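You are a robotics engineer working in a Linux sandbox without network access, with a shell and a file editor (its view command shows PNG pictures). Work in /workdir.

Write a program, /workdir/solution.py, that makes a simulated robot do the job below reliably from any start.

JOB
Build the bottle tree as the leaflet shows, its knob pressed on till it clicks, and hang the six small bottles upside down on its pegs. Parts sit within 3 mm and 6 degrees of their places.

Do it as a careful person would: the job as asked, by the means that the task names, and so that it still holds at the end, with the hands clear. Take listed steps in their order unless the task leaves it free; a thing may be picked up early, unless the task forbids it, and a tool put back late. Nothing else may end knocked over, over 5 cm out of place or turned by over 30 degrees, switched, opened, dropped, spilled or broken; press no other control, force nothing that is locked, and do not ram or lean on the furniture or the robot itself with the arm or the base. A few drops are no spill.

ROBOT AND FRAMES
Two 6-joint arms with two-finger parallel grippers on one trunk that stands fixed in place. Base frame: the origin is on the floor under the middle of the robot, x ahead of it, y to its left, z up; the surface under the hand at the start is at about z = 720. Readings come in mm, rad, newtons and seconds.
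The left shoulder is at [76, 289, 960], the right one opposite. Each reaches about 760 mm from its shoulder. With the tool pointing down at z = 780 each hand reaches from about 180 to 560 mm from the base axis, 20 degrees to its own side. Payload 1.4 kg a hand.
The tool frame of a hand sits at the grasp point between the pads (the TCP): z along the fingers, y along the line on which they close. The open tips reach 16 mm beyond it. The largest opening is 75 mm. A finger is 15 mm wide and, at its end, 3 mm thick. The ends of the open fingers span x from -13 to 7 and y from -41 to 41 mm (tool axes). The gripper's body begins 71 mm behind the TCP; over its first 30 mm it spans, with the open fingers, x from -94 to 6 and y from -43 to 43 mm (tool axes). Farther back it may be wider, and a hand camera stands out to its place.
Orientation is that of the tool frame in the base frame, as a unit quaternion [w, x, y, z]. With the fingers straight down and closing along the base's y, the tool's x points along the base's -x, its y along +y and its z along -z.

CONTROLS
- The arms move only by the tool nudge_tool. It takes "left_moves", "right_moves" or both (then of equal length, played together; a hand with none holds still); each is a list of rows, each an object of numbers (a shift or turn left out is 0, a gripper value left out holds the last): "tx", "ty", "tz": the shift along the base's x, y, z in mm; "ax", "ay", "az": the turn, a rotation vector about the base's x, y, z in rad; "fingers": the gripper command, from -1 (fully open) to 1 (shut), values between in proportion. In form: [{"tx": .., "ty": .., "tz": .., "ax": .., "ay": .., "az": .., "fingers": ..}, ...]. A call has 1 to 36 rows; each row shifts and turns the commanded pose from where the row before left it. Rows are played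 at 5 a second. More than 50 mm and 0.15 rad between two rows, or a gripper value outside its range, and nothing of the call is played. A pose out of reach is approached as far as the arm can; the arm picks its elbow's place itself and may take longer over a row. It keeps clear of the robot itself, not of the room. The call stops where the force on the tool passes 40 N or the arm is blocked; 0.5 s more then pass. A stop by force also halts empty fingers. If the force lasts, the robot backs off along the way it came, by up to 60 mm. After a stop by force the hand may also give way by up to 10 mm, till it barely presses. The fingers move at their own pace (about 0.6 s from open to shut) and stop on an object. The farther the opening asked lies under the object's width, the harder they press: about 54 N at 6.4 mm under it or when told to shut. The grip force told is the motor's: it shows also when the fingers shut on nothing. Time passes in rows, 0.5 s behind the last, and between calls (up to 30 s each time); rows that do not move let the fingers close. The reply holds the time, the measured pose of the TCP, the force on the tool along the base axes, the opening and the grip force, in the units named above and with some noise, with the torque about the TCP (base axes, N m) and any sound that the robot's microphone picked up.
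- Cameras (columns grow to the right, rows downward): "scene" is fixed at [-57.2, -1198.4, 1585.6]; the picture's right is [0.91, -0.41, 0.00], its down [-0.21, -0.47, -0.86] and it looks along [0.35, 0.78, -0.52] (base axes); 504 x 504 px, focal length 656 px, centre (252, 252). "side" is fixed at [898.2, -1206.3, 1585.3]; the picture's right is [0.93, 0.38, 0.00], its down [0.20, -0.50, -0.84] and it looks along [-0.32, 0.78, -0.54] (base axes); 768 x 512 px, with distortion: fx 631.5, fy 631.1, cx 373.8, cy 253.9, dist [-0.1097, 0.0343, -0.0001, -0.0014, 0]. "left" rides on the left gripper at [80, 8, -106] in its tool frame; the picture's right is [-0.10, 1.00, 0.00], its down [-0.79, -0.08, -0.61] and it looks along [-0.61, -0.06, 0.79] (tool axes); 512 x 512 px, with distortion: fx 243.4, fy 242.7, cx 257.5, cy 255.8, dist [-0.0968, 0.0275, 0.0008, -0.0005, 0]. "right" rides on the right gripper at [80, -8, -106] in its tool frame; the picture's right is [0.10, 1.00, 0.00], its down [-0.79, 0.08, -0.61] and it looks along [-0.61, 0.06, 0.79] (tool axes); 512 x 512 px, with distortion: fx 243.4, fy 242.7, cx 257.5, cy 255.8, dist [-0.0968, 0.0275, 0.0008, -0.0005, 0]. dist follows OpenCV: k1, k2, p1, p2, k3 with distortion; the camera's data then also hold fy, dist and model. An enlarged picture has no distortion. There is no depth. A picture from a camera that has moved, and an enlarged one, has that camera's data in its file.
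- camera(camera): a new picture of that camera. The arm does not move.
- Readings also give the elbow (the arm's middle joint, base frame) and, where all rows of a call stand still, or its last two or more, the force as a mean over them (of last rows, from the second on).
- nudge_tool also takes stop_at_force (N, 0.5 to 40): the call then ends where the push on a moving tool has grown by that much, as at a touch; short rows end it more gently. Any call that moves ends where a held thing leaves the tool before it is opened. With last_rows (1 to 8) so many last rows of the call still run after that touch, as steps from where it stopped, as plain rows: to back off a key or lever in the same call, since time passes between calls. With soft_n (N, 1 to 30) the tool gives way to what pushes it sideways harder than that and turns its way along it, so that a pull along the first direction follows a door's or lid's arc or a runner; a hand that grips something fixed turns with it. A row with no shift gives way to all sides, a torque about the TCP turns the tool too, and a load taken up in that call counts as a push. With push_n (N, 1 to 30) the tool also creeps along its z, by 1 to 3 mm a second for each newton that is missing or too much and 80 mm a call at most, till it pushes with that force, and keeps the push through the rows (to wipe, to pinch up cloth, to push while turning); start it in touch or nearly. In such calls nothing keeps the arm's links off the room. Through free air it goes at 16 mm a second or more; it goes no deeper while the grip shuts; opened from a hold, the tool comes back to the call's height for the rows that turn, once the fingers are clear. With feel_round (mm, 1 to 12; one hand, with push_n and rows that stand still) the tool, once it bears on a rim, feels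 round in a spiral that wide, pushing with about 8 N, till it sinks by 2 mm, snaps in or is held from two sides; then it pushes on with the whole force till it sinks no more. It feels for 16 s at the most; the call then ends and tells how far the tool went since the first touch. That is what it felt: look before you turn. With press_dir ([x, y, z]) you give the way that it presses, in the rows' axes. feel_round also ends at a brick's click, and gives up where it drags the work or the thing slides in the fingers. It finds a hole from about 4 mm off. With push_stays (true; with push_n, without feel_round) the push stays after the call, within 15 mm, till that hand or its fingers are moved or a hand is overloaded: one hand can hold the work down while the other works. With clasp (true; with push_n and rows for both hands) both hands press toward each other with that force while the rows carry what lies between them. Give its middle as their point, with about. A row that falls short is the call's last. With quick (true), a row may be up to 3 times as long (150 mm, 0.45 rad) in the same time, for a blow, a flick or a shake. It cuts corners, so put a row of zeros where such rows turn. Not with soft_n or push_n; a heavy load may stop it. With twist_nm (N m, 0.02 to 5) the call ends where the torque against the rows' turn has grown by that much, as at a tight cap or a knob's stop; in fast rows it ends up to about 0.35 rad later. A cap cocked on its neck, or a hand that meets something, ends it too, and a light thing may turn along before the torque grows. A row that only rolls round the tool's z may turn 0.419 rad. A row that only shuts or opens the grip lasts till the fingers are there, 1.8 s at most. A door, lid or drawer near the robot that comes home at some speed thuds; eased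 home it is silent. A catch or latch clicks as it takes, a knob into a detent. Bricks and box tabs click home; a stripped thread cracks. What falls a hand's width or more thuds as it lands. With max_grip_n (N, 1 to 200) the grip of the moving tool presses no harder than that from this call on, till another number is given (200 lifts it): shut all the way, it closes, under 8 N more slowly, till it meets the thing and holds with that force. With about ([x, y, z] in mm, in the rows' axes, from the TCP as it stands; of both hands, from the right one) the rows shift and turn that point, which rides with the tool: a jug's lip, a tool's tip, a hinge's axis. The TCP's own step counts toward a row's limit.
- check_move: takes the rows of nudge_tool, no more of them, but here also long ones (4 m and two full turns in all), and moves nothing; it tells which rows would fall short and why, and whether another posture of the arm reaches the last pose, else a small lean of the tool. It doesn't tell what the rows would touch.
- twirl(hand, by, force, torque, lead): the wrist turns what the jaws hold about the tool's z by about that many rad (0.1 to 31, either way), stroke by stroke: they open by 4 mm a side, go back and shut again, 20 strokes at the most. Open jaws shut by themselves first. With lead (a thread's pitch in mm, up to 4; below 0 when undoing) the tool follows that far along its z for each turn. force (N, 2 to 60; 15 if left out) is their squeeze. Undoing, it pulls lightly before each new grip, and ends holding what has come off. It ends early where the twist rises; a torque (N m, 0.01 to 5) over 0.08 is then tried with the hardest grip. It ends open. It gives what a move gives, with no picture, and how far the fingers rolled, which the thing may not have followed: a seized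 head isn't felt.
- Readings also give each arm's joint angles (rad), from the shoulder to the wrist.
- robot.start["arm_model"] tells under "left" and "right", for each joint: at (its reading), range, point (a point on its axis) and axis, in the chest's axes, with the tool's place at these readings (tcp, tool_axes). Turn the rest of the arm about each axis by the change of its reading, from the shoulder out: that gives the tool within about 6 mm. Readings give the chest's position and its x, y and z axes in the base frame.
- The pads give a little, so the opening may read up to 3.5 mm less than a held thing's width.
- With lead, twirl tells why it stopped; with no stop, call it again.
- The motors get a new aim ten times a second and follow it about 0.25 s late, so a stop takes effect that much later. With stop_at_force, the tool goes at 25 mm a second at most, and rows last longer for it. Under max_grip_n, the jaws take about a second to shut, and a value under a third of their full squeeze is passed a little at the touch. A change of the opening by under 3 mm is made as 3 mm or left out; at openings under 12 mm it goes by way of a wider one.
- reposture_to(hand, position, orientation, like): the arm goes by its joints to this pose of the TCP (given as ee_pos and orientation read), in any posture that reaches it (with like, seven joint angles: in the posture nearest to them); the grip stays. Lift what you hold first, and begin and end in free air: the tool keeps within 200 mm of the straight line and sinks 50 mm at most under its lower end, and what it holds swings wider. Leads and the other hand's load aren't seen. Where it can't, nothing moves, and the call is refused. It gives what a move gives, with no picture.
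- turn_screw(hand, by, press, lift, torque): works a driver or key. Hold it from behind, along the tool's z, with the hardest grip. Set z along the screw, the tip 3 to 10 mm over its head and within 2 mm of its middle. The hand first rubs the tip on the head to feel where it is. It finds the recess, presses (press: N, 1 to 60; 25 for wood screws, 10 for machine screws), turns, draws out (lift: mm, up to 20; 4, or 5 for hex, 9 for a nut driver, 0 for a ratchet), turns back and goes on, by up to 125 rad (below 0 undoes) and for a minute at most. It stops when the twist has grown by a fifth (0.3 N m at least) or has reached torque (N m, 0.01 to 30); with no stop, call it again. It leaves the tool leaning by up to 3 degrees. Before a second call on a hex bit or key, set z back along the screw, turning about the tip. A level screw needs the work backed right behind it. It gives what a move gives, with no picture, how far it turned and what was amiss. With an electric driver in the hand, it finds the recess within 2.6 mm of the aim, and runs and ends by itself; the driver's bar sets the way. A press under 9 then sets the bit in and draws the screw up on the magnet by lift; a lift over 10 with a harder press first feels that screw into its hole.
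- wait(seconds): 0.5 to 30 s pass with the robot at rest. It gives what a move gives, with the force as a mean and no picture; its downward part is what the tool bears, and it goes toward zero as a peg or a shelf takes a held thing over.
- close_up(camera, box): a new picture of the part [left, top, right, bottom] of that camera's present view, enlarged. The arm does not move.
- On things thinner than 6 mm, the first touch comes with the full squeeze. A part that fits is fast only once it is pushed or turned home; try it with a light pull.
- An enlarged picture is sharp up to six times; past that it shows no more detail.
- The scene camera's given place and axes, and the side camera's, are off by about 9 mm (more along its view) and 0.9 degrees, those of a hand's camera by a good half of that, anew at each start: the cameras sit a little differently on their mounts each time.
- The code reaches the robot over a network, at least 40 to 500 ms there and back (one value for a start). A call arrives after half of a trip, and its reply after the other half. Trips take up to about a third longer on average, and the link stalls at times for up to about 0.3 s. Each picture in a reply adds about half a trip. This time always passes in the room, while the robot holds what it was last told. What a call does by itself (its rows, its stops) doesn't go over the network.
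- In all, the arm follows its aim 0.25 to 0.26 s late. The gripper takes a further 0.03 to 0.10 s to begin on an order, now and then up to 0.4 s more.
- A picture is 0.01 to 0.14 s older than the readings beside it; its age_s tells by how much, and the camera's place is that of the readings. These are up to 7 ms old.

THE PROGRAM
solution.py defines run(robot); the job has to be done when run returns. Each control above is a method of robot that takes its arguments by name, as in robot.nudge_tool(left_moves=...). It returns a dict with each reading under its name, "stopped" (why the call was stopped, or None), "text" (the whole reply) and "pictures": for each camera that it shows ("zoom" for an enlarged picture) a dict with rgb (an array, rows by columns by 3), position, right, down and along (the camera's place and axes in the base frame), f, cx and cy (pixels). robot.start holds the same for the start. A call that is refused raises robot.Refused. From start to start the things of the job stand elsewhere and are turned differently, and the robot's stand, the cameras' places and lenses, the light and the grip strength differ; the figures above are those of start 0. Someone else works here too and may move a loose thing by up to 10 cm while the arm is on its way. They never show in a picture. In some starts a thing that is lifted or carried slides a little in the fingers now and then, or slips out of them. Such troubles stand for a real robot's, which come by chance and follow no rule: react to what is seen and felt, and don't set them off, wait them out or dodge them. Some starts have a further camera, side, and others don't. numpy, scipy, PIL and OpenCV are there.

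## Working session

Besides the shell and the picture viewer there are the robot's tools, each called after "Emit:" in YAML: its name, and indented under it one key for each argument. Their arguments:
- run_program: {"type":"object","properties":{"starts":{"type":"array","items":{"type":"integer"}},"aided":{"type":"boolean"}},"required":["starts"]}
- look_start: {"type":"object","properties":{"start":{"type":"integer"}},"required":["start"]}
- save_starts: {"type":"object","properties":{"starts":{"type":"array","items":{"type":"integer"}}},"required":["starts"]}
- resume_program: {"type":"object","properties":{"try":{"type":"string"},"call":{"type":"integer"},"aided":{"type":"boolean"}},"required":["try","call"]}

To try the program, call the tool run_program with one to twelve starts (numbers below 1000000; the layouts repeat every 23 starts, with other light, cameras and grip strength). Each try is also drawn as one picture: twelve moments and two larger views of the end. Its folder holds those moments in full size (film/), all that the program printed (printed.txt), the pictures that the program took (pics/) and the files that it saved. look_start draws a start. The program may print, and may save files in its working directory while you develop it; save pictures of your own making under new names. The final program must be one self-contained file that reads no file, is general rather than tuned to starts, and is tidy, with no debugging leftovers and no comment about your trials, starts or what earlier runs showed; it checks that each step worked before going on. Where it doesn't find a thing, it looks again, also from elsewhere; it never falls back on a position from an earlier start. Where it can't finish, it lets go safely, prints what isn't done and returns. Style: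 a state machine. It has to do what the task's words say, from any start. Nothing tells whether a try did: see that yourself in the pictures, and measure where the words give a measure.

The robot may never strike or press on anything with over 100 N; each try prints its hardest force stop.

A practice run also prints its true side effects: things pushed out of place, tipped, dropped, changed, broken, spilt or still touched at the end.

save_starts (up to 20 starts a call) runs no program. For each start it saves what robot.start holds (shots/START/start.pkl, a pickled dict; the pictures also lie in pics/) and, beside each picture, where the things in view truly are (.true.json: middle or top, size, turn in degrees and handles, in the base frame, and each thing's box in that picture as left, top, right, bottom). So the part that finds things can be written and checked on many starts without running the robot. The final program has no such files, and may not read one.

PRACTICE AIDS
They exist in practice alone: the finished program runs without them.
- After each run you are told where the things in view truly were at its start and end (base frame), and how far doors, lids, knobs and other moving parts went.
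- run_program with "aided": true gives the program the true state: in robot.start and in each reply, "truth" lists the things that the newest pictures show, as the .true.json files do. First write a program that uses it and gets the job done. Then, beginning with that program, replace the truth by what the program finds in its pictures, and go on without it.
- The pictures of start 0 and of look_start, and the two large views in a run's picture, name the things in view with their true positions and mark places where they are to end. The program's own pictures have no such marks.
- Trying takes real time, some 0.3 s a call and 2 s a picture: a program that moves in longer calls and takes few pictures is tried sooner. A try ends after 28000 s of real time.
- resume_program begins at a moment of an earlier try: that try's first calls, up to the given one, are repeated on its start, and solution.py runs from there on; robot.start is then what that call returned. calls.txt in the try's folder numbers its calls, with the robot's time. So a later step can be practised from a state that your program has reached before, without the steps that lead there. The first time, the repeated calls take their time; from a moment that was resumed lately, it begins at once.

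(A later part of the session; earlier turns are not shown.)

View /workdir/tmp/m.jpg

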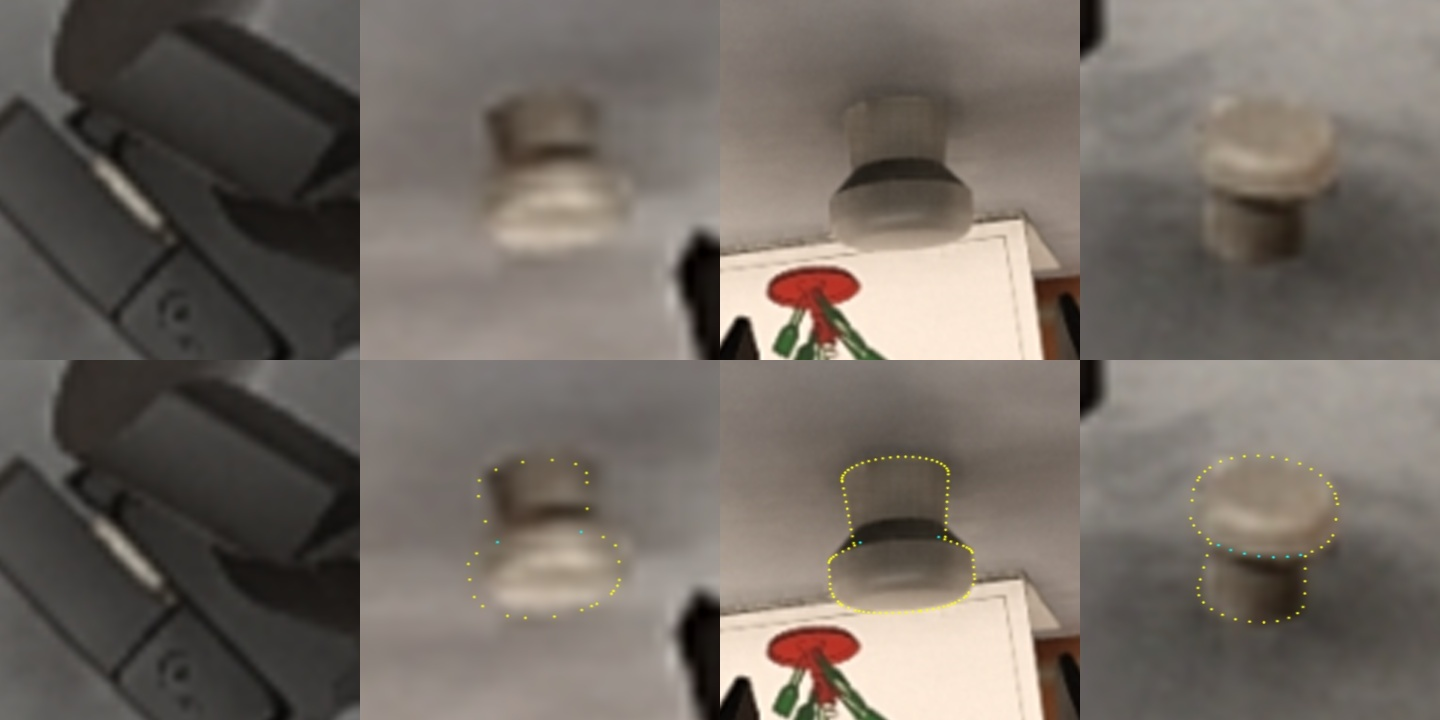

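```bash
cd /workdir && grep -n "^UP\|LEVEL" src/*.py
```

```text
src/1_geometry.py:20:UP = np.array([0.0, 0.0, 1.0])
src/7_planner.py:281:        out = (places[:, :3, 3] - SHOULDER[hand]) * LEVEL
src/7_planner.py:306:        return carry(self.belief.pose(body), body.shape.middle * UP) * LEVEL
src/7_planner.py:310:        return max(pass_by(shoulder * LEVEL, self.spot(part)[None], self.spot(self.foot)).item()
src/7_planner.py:317:            shoulder = LEVEL * SHOULDER['left' if spot[1] > 0 else 'right']
```

```bash
cd /workdir && cat src/7_planner.py
```

```text
# -------------------------------------------------------------------------------------- planning

@dataclass(eq=False)
class Hold:
    """A way to hold a part: the tool's pose in the part's frame, but for the part's symmetry.

    In a tight one the open fingers may bear on the floor, so that they sink to their place as they close.
    """
    grasp: np.ndarray
    width: float
    opening: float
    cost: float = 0.0
    tight: bool = False

    def lifted(self, tool):
        return tool @ shift(z=-BACK_OFF) if self.tight else shift(z=LIFT) @ tool


def grasp_at(height, lean, ahead=0.0, roll=0.0):
    """The part's axis runs so far ahead of the TCP, lean degrees from the fingers toward the camera."""
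    return shift(z=height) @ spin(2, roll * DEG) @ spin(1, -lean * DEG) @ shift(z=-ahead)


@dataclass(eq=False)
class Kind:
    """How a part is handled.

    standing, fallen, fitting: the holds for taking it as it stands or lies, and for setting it in.
    tip: its frame that goes ahead, along -z; depth: how far it goes on; stays: from how far on
    it stays there by itself; slump: how it sinks when let go.
    forces: the N that are tried in turn to press it home; twist: how far it is turned to and fro meanwhile.
    play: how far off it may sit across and along its seat, and by what tilt and turn.
    """
    shape: Shape
    mass: float
    standing: list
    fallen: list
    fitting: list
    tip: np.ndarray
    depth: float
    stays: float
    slump: np.ndarray
    forces: tuple
    twist: float
    play: tuple

    @property
    def spins(self):
        return spin(2, np.arange(0, 2 * np.pi - 0.01, self.shape.period or 15 * DEG))

    @property
    def rests(self):
        """The ways in which it can rest on the table, the best first."""
        return [HERE] * (self.shape is not PEG) + self.shape.falls

    @property
    def resting(self):
        """The holds that go with the best of them."""
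        return self.fallen if self.shape is PEG else self.standing

    def makeshifts(self, random):
        """Holds on any stem and from any side, for a part that has fallen into a narrow place."""
        solids = self.shape.solids
        for stem in random.choice(solids[solids[:, 8] >= 7], 9600 // len(self.spins)):
            radius, half = stem[6], stem[8]
            frame = shift(*stem[:3]) @ spin(2, np.arctan2(stem[4], stem[3])) @ spin(1, np.arccos(stem[5]))
            grasp = frame @ grasp_at(*random.uniform((3 - half, -180, 8, 0), (half - 3, 180, 8, 360)))
            fingers = carry_balls(grasp, hand_balls(2 * radius))
            if (distances(fingers[:, :3], solids) - fingers[:, 3]).min() > -1:
                apart = abs((grasp - self.fitting[0].grasp)[2] @ (0, 0, -BACK_OFF, 1))
                yield Hold(grasp, 2 * radius, 2.2 * radius + 9, 8 - apart / 50, tight=True)


FROM_ABOVE = ((-160, 0), (-175, 0), (-145, 0.3), (-130, 0.8), (-115, 2))
FROM_THE_SIDE = (65, -65, 90, -90, 115, -115)
BY_THE_TOP = [Hold(grasp_at(80, lean, 8, roll), 48, 63, cost)
              for lean, cost in FROM_ABOVE for roll in (0, -10, 10, 50, 60, 70)]
BY_THE_HEAD = [Hold(grasp_at(28, lean, 3), 40, 64, cost) for lean, cost in FROM_ABOVE]
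BY_THE_END = [Hold(grasp_at(90, lean), 15, 39, cost) for lean, cost in ((-150, 0), (-135, 0), (-120, 0.8))]
KINDS = {kind.shape: kind for kind in (
    Kind(TIER, mass=0.14, standing=BY_THE_TOP, fitting=BY_THE_TOP,
         fallen=[Hold(grasp_at(16, lean, 6, roll), 48, 68) for lean in (*FROM_THE_SIDE, 35, -35) for roll in range(0, 120, 20)],
         tip=HERE, depth=20, stays=6.5, slump=HERE,
         forces=(5, 10, 17, 28), twist=1.5 * DEG, play=(0.25, 2, 0.006, 0.025)),
    Kind(KNOB, mass=0.02, standing=BY_THE_HEAD, fitting=BY_THE_HEAD,
         fallen=[Hold(grasp_at(1, lean, 7), 30, 56) for lean in (0, 25, -25, 50, -50, 75, -75)],
         tip=HERE, depth=12, stays=6.5, slump=HERE,
         forces=(12, 22, 30, 37), twist=0, play=(0.15, 1, 0.004, 0.001)),
    Kind(PEG, mass=0.02, standing=BY_THE_END, fitting=BY_THE_END,
         fallen=[Hold(grasp_at(height, lean, 8), 15, 31, tight=True) for height in (35, 15) for lean in FROM_THE_SIDE],
         tip=HERE, depth=SOCKET_DEPTH, stays=6.5, slump=HERE,
         forces=(5, 8, 11, 14, 18, 23, 28), twist=14 * DEG, play=(0.15, 6, 0.008, 0.001)),
    Kind(BOTTLE, mass=0.17,
         standing=[Hold(grasp_at(*grasp), 26, 52, cost) for *grasp, cost in (
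             (132, -135, 0, 0), (132, -150, 0, 0.3), (132, -120, 0, 0.3), (132, -105, 6, 1), (132, -95, 8, 2),
             (143, -93, 11, 5))],
         fallen=[Hold(grasp_at(128, lean), 26, 52, 1) for lean in (90, 115)],
         fitting=[Hold(grasp_at(32, lean), 53, OPEN, cost) for lean, cost in ((30, 0), (45, 0), (60, 0.8))],
         tip=shift(z=BOTTLE_LENGTH) @ FLIP, depth=PEG_LENGTH - SOCKET_DEPTH, stays=62,
         slump=shift(-1.1, 0, 1) @ spin(1, 6 * DEG), forces=(3, 5), twist=5 * DEG, play=(0.7, 1.5, 0.02, 0.001)))}

TURNING_HOLDS = [Hold(grasp_at(84, lean, 8, roll), 48, 61, cost) for lean, cost in (*FROM_ABOVE, (-138, 0.5))
                 for roll in range(0, 360, 60) for roll in (roll - 15, roll - 7, roll, roll + 7, roll + 15)]


@dataclass(eq=False)
class Seat:
    """A place on the tree: where the tip of its part ends, in the frame of the owner."""
    kind: Kind
    owner: Body
    frame: np.ndarray
    part: Body = None


@dataclass
class Pick:
    hand: str
    part: Body
    hold: Hold
    grasp: np.ndarray


@dataclass
class Fitting:
    """turn: by how much the tree has to be turned first; frame: the seat's, spun as the tip will be."""
    hand: str
    hold: Hold
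    seat: Seat
    turn: float
    frame: np.ndarray

    def sitting(self, out):
        """The pose, in the seat's owner, of the part when it is let go so far out."""
        frame, kind = self.seat.frame, self.seat.kind
        return frame @ shift(z=out) @ kind.slump @ inverse(frame) @ self.frame @ inverse(kind.tip)


BACK_OFF, STAND_OFF, LIFT = 70.0, 30.0, 55.0
TRAVEL_MARGIN, LEAST_MARGIN, HAND_GAP = 28.0, 3.0, 6.0
NO_BALLS = np.zeros((1, 4))
MAST = np.array([[10, 0, 1000, 0, 0, 1, 90, 0, 600]], float)
PLATFORM_FRONT, PLATFORM_TOP, LEAFLET_FRONT, LEAFLET_TOP = 160.0, 910.0, 735.0, 1060.0
RESTS = [(300, 330, 1020, -25, 60, 0), (270, 400, 1050, -30, 55, 0), (240, 540, 1060, -5, 45, 0)]
CAMERA = np.array([80.0, 0.0, -106.0])
TREE_RADIUS, HANDY_COLUMN, TABLE_FRONT = 175.0, 520.0, 260.0
EASY_REACH, FULL_REACH, REACH_DOUBT = 735.0, 777.0, 30.0
GLASS_HEIGHTS, PART_HEIGHTS = (300.0, 350.0), (420.0,)
NOTHING = (np.inf, None)


def stance(hand, x, y, z, yaw, pitch, roll):
    """Joint angles for a pose given for the left hand, in degrees, and mirrored for the right."""
    side = SIDE[hand]
    return joints_for(hand, shift(x, side * y, z) @ spin(2, side * yaw * DEG) @ spin(1, pitch * DEG)
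                      @ spin(0, side * roll * DEG) @ pose(TOOL[:3, :3]))[0]


def part_balls(shape):
    """Balls that about fill a part."""
    balls = []
    for x, y, z, *axis, radius, _, half in shape.solids:
        centre, axis = np.array([x, y, z]), np.array(axis)
        size = min(radius, half)
        balls += [(*centre + along * axis, size)
                  for along in np.linspace(size - half, half - size, int(2 * (half - size) / size) + 1)]
        if radius > 10:
            across = unit(np.cross(axis, (0.6, 0.8, 0)))
            balls += [(*centre + end * (half - 3) * axis
                       + (radius - 3) * (np.cos(angle) * across + np.sin(angle) * np.cross(axis, across)), 3)
                      for end in (-1, 1) for angle in np.arange(6) * 60 * DEG]
    return np.array(balls)


def sight_line(target, radius):
    """Balls along the hand camera's line of sight toward a point of the tool frame."""
    return np.c_[CAMERA + np.outer(np.linspace(0.2, 0.9, 14), target - CAMERA), np.full(14, radius)]


def ball_gaps(balls, others):
    """Distance of each ball's centre from the nearest of the other balls."""
    a, b = balls[..., :3], np.swapaxes(others[..., :3], -1, -2)
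    square = (a ** 2).sum(-1, keepdims=True) - 2 * a @ b + (b ** 2).sum(-2, keepdims=True)
    return (np.sqrt(np.abs(square)) - others[..., None, :, 3]).min(-1)


def least(options):
    return min(options, key=lambda option: option[0], default=NOTHING)


def cheapest(costs, clearance_of, tries=600):
    """The total cost and index of the best candidate that keeps clear; narrow gaps cost extra."""
    best = NOTHING
    for flat in np.argsort(costs, axis=None)[:tries]:
        index = np.unravel_index(flat, costs.shape)
        if costs[index] + 0.1 >= best[0]:
            break
        gap = clearance_of(*index)
        if gap > LEAST_MARGIN:
            best = least([best, (costs[index] + 5 * np.exp(-gap / 6), index)])
    return best


class Planner:
    """Chooses grasps, turns of the tree and ways, in the true joint angles of the belief."""

    def __init__(self, belief, foot):
        self.belief, self.foot = belief, foot
        self.random = np.random.default_rng(0)
        self.failed, self.came_by = [], {hand: np.zeros((0, 6)) for hand in SIDE}

    def turned(self, angle):
        """The motion of the tree when it is turned about its column."""
        middle = pose(place=self.belief.pose(self.foot)[:3, 3])
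        return middle @ spin(2, angle) @ inverse(middle)

    def leeway(self, way, far, *without):
        """A small shift that takes the tree up to so far in a direction, as far as there is room for it."""
        column = self.belief.pose(self.foot)[:3, 3] + 15 * UP
        shifts = np.array(sorted(((x, y, 0.0) for x in range(-48, 49, 8) for y in range(-36, 37, 12)), key=norm))
        shifts = shifts[shifts[:, 0] >= min(TABLE_FRONT + TRAY - column[0], 0)]
        room = distances(column + shifts, self.solids(*self.belief.riders(self.foot), *without))
        costs = (far - shifts @ way).clip(0) + 0.3 * norm(shifts)
        return shifts[np.where(room >= min(room[0], TREE_RADIUS), costs, np.inf).argmin()]

    def solids(self, *without, motion=HERE):
        """All that is in the way, after a motion of the tree."""
        belief = self.belief
        return np.vstack([MAST] + [
            carry_solids((motion if belief.rides_on(body, self.foot) else HERE) @ belief.pose(body), body.shape.solids)
            for body in belief.things() if body not in without])

    def loaded_hand(self, hand, opening):
        part = self.belief.held(hand)
        return np.vstack([hand_balls(opening), *([carry_balls(part.local, part_balls(part.shape))] if part else [])])

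    def rest(self, hand):
        """Where an idle arm waits: clear of all that the tree can sweep, and with a view of it."""
        sweep = np.array([[*carry(self.belief.pose(self.foot), 160 * UP), *UP, TREE_RADIUS, 0, 160]])
        for place in RESTS:
            q = stance(hand, *place)
            balls = arm_balls(hand, q, self.loaded_hand(hand, OPEN))
            if (distances(balls[:, :3], sweep) - balls[:, 3]).min() > 45:
                break
        return q

    def resting_balls(self, hand):
        return arm_balls(hand, self.rest(hand), hand_balls(OPEN))

    @staticmethod
    def clearance(hand, q, tool_balls, solids, other_arm, far=LEAFLET_FRONT):
        """The narrowest gap around an arm; far is how far ahead it may reach, short of the leaflet."""
        balls = arm_balls(hand, q, tool_balls)
        x, z = balls[..., 0], balls[..., 2]
        links = balls.shape[-2] - len(tool_balls)
        fingertips = balls[..., 3] < 2.5
        gaps = np.minimum.reduce([distances(balls[..., :3], solids), z - TABLE + 4 * fingertips,
                                  np.maximum(x - PLATFORM_FRONT, z - PLATFORM_TOP),
                                  np.maximum(far - x, z - LEAFLET_TOP) + TRAVEL_MARGIN,
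                                  ball_gaps(balls, other_arm) - HAND_GAP]) - balls[..., 3]
        gaps[..., :links] -= 10
        tool = balls[..., links:, :]
        outer = tool[..., tool_balls[:, 0] > 30, :]
        return np.concatenate([gaps, ball_gaps(tool, SHOULDER_BALLS) - tool[..., 3],
                               ball_gaps(outer, balls[..., :links - 3, :]) - outer[..., 3] + 15], -1).min(-1)

    def effort(self, hand, poses):
        """Joint angles for rows of tool poses, and how awkward the worst pose of each row is."""
        q, room = joints_for(hand, poses)
        read = q - self.belief.errors[hand][:6]
        room = np.minimum(room, np.minimum(read - JOINT_LOW, JOINT_HIGH - read).min(-1))
        cost = 5 * np.exp(-room.clip(0) / 0.15) + 0.6 * q[..., 4] ** 2 + 0.15 * q[..., 5] ** 2
        return q, np.where(room > 0.07, cost, np.inf).max(-1)

    def pick(self, hand, parts, hold):
        """The best way for a hand to take one of the parts in this hold.

        A part that seems just out of reach from afar is worth a closer look, so it counts as just in reach.
        """
        belief, spins = self.belief, KINDS[parts[0].shape].spins
        places = np.array([belief.pose(part) for part in parts])
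        out = (places[:, :3, 3] - SHOULDER[hand]) * LEVEL
        places[:, :3, 3] -= unit(out) * (norm(out)[:, None] - FULL_REACH).clip(0, REACH_DOUBT)
        grasps = (places[:, None] @ spins @ hold.grasp)[:, :, None]
        q, costs = self.effort(hand, np.concatenate(
            [grasps @ shift(z=-BACK_OFF * np.array([1, 0.5, 0.2, 0.09 * hold.tight])), hold.lifted(grasps)], 2))
        costs += hold.cost + norm(places[:, None, :2, 3] - belief.pose(self.foot)[:2, 3]) / 150
        costs += np.array([[3 * self.failed.count((hand, part, hold))] for part in parts])
        costs[hold.tight & (grasps[:, :, 0, 2, 2] > -0.45)] = np.inf
        if np.isinf(costs).all():
            return NOTHING
        solids, others = self.solids(), [self.solids(part) for part in parts]
        balls, other_arm = hand_balls(hold.opening), self.resting_balls(OTHER[hand])
        sight = sight_line(BACK_OFF * UP, 0)[:, :3]

        def gap(k, s):
            far = max(LEAFLET_FRONT, places[k, 0, 3] + 45)
            view = distances(carry(grasps[k, s, 0] @ shift(z=-BACK_OFF), sight), others[k]).min()
            return min(self.clearance(hand, q[k, s, :4], balls, solids, other_arm, far).min(),
                       self.clearance(hand, q[k, s, 4], balls, others[k], other_arm, far), max(view, LEAST_MARGIN + 0.1))

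        cost, index = cheapest(costs, gap)
        return (cost, Pick(hand, parts[index[0]], hold, spins[index[1]] @ hold.grasp)) if index else NOTHING

    def spot(self, body):
        """Where the middle of a thing is, seen from above."""
        return carry(self.belief.pose(body), body.shape.middle * UP) * LEVEL

    def elbow_room(self, part):
        """How far from the tree's column an arm can stay on its way to a part."""
        return max(pass_by(shoulder * LEVEL, self.spot(part)[None], self.spot(self.foot)).item()
                   for shoulder in SHOULDER.values())

    def outlying(self):
        """A bottle at the edge of reach, if there is one, and then those that the arm has to pass over."""
        bottles = self.belief.things(BOTTLE)
        for spot in map(self.spot, bottles):
            shoulder = LEVEL * SHOULDER['left' if spot[1] > 0 else 'right']
            if norm(spot - shoulder) > EASY_REACH:
                passed = [bottle for bottle in bottles if pass_by(shoulder, spot[None], self.spot(bottle)) < 85]
                return sorted(passed, key=lambda bottle: norm(self.spot(bottle) - spot))
        return []

    def is_upright(self, part):
        return self.belief.pose(part)[2, 2] > 0.9

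    def touches_tray(self, part):
        return norm(carry(self.belief.relation(self.foot, part)[0], part.shape.corners)[:, :2]).min() < TRAY + 15

    def picks(self, groups):
        """For the first group of parts that has any: the best pick of each hand and hold, cheapest first."""
        kind = KINDS[groups[0][0].shape]
        attempts = [(parts, self.is_upright(parts[0])) for parts in groups]
        for parts, as_usual in attempts + [(parts, False) for parts, upright in attempts if upright]:
            holds = kind.standing if as_usual else dict.fromkeys(
                [*kind.standing, *kind.fitting, *kind.fallen, *kind.makeshifts(self.random)])
            found = [self.pick(hand, parts, hold) for hand in SIDE for hold in holds]
            if least(found)[1]:
                return sorted((option for option in found if option[1]), key=lambda option: option[0])
        return []

    def order(self, parts):
        """The parts in groups, first those that get harder to reach as the tree grows."""
        if parts[0].shape is BOTTLE:
            return [[part] for part in sorted(parts, key=self.elbow_room)]
        nested = [part for part in parts if part.parent]
        return sorted([nested] * bool(nested) + [[part] for part in parts if not part.parent],
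                      key=lambda group: not self.touches_tray(group[0]))

    def fitting(self, hand, hold, grasp, part, seats, turns):
        """The best way to set a part, held so, on one of the seats, after one of the turns."""
        kind = seats[0].kind
        frames = np.array([seat.frame @ kind.spins for seat in seats])
        owners = np.array([self.belief.pose(seat.owner) for seat in seats])
        tips = self.turned(turns)[:, None, None] @ (owners[:, None] @ frames)
        tip_to_tool = inverse(kind.tip) @ grasp
        outs = shift(z=np.array([kind.depth + STAND_OFF, kind.depth, kind.depth / 2, 0, 0]))
        backs = shift(z=-BACK_OFF * np.array([0, 0, 0, 0, 1]))
        q, costs = self.effort(hand, tips[..., None, :, :] @ (outs @ tip_to_tool @ backs))
        costs += ((turns != 0) * (6 if part.parent in SIDE else 2.5) + 1.2 * np.abs(turns))[:, None, None]
        balls, other_arm = hand_balls(hold.opening), self.resting_balls(OTHER[hand])
        sight = sight_line(inverse(tip_to_tool)[:3, 3], -4)[:-3]
        solids = {}

        def gap(t, k, s):
            if t not in solids:
                solids[t] = self.solids(part, motion=self.turned(turns[t]))
            return min(self.clearance(hand, q[t, k, s], balls, solids[t], other_arm).min(),
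                       self.clearance(hand, q[t, k, s, 1], np.vstack([balls, sight]), solids[t], other_arm))

        cost, index = cheapest(costs, gap)
        return (cost, Fitting(hand, hold, seats[index[1]], turns[index[0]], frames[index[1:]])) if index else NOTHING

    def route(self, picks, seats, turns):
        """The easiest pick and fitting that go together, directly or by a hand-over, if there are any."""
        options = {}
        for cost, pick in picks:
            ways = [(pick.hand, pick.hold, pick.grasp)]
            if pick.hold not in seats[0].kind.fitting:
                cost += 3
                ways = [(OTHER[pick.hand], hold, hold.grasp) for hold in seats[0].kind.fitting]
            for hand, hold, grasp in ways:
                if (hand, hold) not in options and cost < least(options.values())[0]:
                    more, fitting = self.fitting(hand, hold, grasp, pick.part, seats, turns)
                    options[hand, hold] = cost + more + hold.cost, (pick, fitting)
        cost, plan = least(options.values())
        return plan if cost < np.inf else (picks[0][1], None)

    def turning(self, tier, angle, aside):
        """The grasp on the tier that gets the tree farthest toward a turn and shift, and the tree's motions."""
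        holds, options = TURNING_HOLDS, []
        shares = np.array([1, 0.75, 0.5, 0.34, 0.2])
        stages = np.outer(shares, np.linspace(0, 1, 6))
        motions = pose(place=stages[..., None] * aside) @ self.turned(stages * angle)
        grasps = np.array([hold.grasp for hold in holds])
        tools = motions[:, None] @ (self.belief.pose(tier) @ grasps)[:, None]
        tools = np.concatenate([tools, tools[:, :, [0, 0, 5, 5]] @ shift(z=-BACK_OFF * np.array([1, 0.5, 0.5, 1]))], 2)
        balls, solids = hand_balls(holds[0].opening), {}
        for hand in [hand for hand in SIDE if not self.belief.held(hand)]:
            other_arm = self.resting_balls(OTHER[hand])
            q, costs = self.effort(hand, tools)
            costs += np.array([hold.cost for hold in holds]) + 5 / shares[:, None]

            def gap(k, g):
                gaps = []
                for step, poses in ((0, [0, 6, 7]), (2, [2]), (3, [3]), (5, [5, 8, 9])):
                    if (k, step) not in solids:
                        solids[k, step] = self.solids(motion=motions[k, step])
                    gaps.append(self.clearance(hand, q[k, g, poses], balls, solids[k, step], other_arm).min())
                    if gaps[-1] < LEAST_MARGIN:
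                        break
                return min(gaps)

            cost, index = cheapest(costs, gap)
            if index:
                options.append((cost, (Pick(hand, tier, holds[index[1]], grasps[index[1]]), motions[index[0], 1:])))
        if not options:
            raise Setback('there is no way to turn the tree')
        return least(options)[1]

    def free_spot(self, pick, rest):
        """A pose on the table for the part in a hand, well clear of other things and easy to take from."""
        hand, part, kind = pick.hand, pick.part, KINDS[pick.part.shape]
        x, y, yaw = self.random.uniform((370, -520, 0), (560, 400, 2 * np.pi), (500, 3)).T
        spots, solids = shift(x, y, TABLE) @ spin(2, yaw), self.solids(part)
        room = distances(spots[:, :3, 3] + 15 * UP, solids) - norm(carry(rest, part.shape.corners)[:, :2]).max()
        spots, room = spots[room > 30], room[room > 30]
        places = spots[:, None] @ rest @ kind.spins
        tools = (shift(z=4 * pick.hold.tight) @ places @ inverse(part.local))[:, :, None]
        q, costs = self.effort(hand, np.concatenate([tools, tools @ shift(z=-BACK_OFF), shift(z=LIFT) @ tools], 2))
        taker = hand if part.shape is BOTTLE else OTHER[hand]
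        retaking = [self.effort(taker, (places @ hold.grasp)[:, :, None])[1].min(1) + hold.cost
                    for hold in (kind.standing if rest is HERE else kind.fallen[:12])]
        apart = norm(spots[:, :3, 3] - self.belief.pose(self.foot)[:3, 3])
        costs += (np.min(retaking, 0).clip(max=20) - room.clip(max=100) / 25 - apart.clip(max=300) / 50)[:, None]
        balls, other_arm = hand_balls(pick.hold.opening), self.resting_balls(OTHER[hand])
        index = cheapest(costs, lambda k, s: self.clearance(hand, q[k, s], balls, solids, other_arm).min())[1]
        return places[index] if index else None

    def meeting(self, pick, wanted):
        """Joint angles for the hand that holds a part, and the pick by which the other takes it; or None."""
        giver, taker, part, kind = pick.hand, OTHER[pick.hand], pick.part, KINDS[pick.part.shape]
        giving_hand, taking_hand = hand_balls(pick.hold.opening), hand_balls(wanted.opening)
        beside = carry_balls(part.local @ kind.spins @ wanted.grasp, taking_hand)
        clash = (ball_gaps(beside, giving_hand) - beside[..., 3]).min(1) < HAND_GAP + LEAST_MARGIN
        if clash.all():
            return None
        x, y, z, *angles = self.random.uniform((340, -250, 880, 50, 20, 0), (540, 250, 1150, 150, 110, 360), (700, 6)).T
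        yaw, tilt, turn = np.array(angles) * DEG
        by_its_top = inverse(part.local)[2, 3] > wanted.grasp[2, 3]
        held = (shift(x, y, z) @ spin(2, SIDE[giver] * yaw) @ spin(1, tilt) @ spin(2, turn)
                @ (HERE if by_its_top else FLIP) @ shift(z=-part.shape.middle[2]))[:, None] @ kind.spins
        backs = shift(z=-BACK_OFF * np.array([0, 0.5, 1]))
        given, giving = self.effort(giver, (held @ inverse(part.local))[:, :, None] @ backs)
        taken, taking = self.effort(taker, (held @ wanted.grasp)[:, :, None] @ backs)
        column = self.belief.pose(self.foot)[:3, 3] - SHOULDER[giver]
        bearing = np.arctan2(column[1], column[0])
        giving += 9 * ((given[..., 0, 0] - bearing) * np.sign(bearing - self.belief.joints[giver][0])).clip(0)
        costs = giving[:, :, None] + taking[:, None] + (((z - TABLE) / 280) ** 5 - 1.5 * np.cos(tilt))[:, None, None]
        costs[:, [np.roll(clash, g) for g in range(len(clash))]] = np.inf
        costs += (costs > costs.min((1, 2), keepdims=True) + 0.02) * 0.5
        solids, loaded = self.solids(part), self.loaded_hand(giver, pick.hold.opening)

        def gap(k, g, t):
            giving_arm = arm_balls(giver, given[k, g, 0], giving_hand)
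            taking_arm = arm_balls(taker, taken[k, t, 0], taking_hand)
            return min(self.clearance(giver, given[k, g], loaded, solids, self.resting_balls(taker)).min() - 20,
                       self.clearance(taker, taken[k, t], taking_hand, solids, NO_BALLS).min() - 15,
                       self.clearance(taker, taken[k, t], taking_hand, MAST, giving_arm).min(),
                       self.clearance(giver, given[k, g], giving_hand, MAST, taking_arm).min())

        index = cheapest(costs, gap, 300)[1]
        if index:
            k, g, t = index
            return given[k, g, 0], Pick(taker, part, wanted, kind.spins[t - g] @ wanted.grasp)

    def other_arm(self, hand):
        other = OTHER[hand]
        return arm_balls(other, self.belief.joints[other], hand_balls(self.belief.postures[other].opening))

    def allows(self, hand, poses, opening, margin):
        """Which of the tool poses a hand can take as things stand."""
        q, costs = self.effort(hand, poses[..., None, :, :])
        gaps = self.clearance(hand, q[..., 0, :], hand_balls(opening), self.solids(self.belief.held(hand)), self.other_arm(hand))
        return np.isfinite(costs) & (gaps > margin)

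    def way(self, hand, goal, opening):
        """Corners of a path to the goal. If there is room, a part stays over the table, and glass stays low."""
        part = self.belief.held(hand)
        heights = () if part is None else GLASS_HEIGHTS if part.shape is BOTTLE else PART_HEIGHTS
        limits = [(TABLE_FRONT + 35, TABLE + height, (1, 1, 0.8)) for height in heights]
        for front, ceiling, shares in (*limits, (-np.inf, np.inf, (1, 1, 1, 0.7, 0.5))):
            corners = self.way_within(hand, goal, opening, front, ceiling, TRAVEL_MARGIN * np.array(shares))
            if corners is not None:
                self.came_by[hand] = corners[:-1]
                return corners
        raise Setback(f'there is no free way for the {hand} arm')

    def way_within(self, hand, goal, opening, front, ceiling, margins):
        """A path that keeps its load within bounds and keeps a margin, wherever its ends allow that."""
        part = self.belief.held(hand)
        balls, solids, other_arm = self.loaded_hand(hand, opening), self.solids(part), self.other_arm(hand)
        ends = np.array([self.belief.joints[hand], goal])
        end_balls = arm_balls(hand, ends, balls)
        far = max(LEAFLET_FRONT, end_balls[..., 0].max() + 10)
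        end_gaps = self.clearance(hand, ends, balls, solids, other_arm, far)
        marks = np.array([(0, 0, 0, 0), (88, 0, -117, 0), (-90, 0, -60, 0)], float)

        def apart(a, b):
            return norm(arm_balls(hand, a, marks)[..., :3] - arm_balls(hand, b, marks)[..., :3]).max(-1)

        def load_at(q):
            middle = tool_pose(hand, q) @ (part.local @ shift(z=part.shape.middle[2]) if part else HERE)
            return middle[..., 0, 3], middle[..., 2, 3]

        def in_bounds(q):
            (x, z), (end_x, end_z) = load_at(q), load_at(ends)
            return (x > min(front, end_x.min() - 12)) & (z < max(ceiling, end_z.max() + 12))

        def is_clear(q, margin):
            needed = np.minimum(margin, (end_gaps - 2.5 + 0.12 * apart(q[:, None], ends)).min(1))
            return self.clearance(hand, q, balls, solids, other_arm, far) >= needed

        tools = tool_pose(hand, ends)[:, None]
        eased = np.concatenate([shift(z=np.array([50, 110, 190])) @ tools, tools @ shift(z=np.array([-50, -110])),
                                shift(x=np.array([-60, -120]), z=90) @ tools], 1).reshape(-1, 4, 4)
        nodes, blocked = np.vstack([ends, self.came_by[hand]]), set()
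        for margin in margins:
            q, room = joints_for(hand, eased)
            nodes = np.vstack([nodes, q[(room > 0.08) & in_bounds(q) & is_clear(q, margin)][:25]])
            costs = apart(nodes[:, None], nodes) + 60 * norm(nodes[:, None] - nodes) + 25
            costs[~in_bounds((nodes[:, None] + nodes) / 2)] = np.inf
            passed = set()
            for edge in blocked if margin == TRAVEL_MARGIN else ():
                costs[edge] = costs[edge[::-1]] = np.inf
            for _ in range(150):
                lengths, previous = dijkstra(costs, indices=1, return_predecessors=True)
                if np.isinf(lengths[0]):
                    break
                route = [0]
                while route[-1] != 1:
                    route.append(previous[route[-1]])
                for edge in zip(route, route[1:]):
                    line = np.linspace(*nodes[list(edge)], int(costs[edge] / 18) + 2)
                    if edge not in passed and not is_clear(line, margin).all():
                        costs[edge] = costs[edge[::-1]] = np.inf
                        blocked.add(edge)
                        break
                    passed.add(edge)
                else:
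                    return nodes[route]
            between = ends[0] + self.random.uniform(size=(100, 1)) * (ends[1] - ends[0])
            eased = (shift(*self.random.uniform((-150, -80, -20), (30, 80, 230), (100, 3)).T)
                     @ tool_pose(hand, between + self.random.normal(0, 0.15, (100, 6))))
        return None
```

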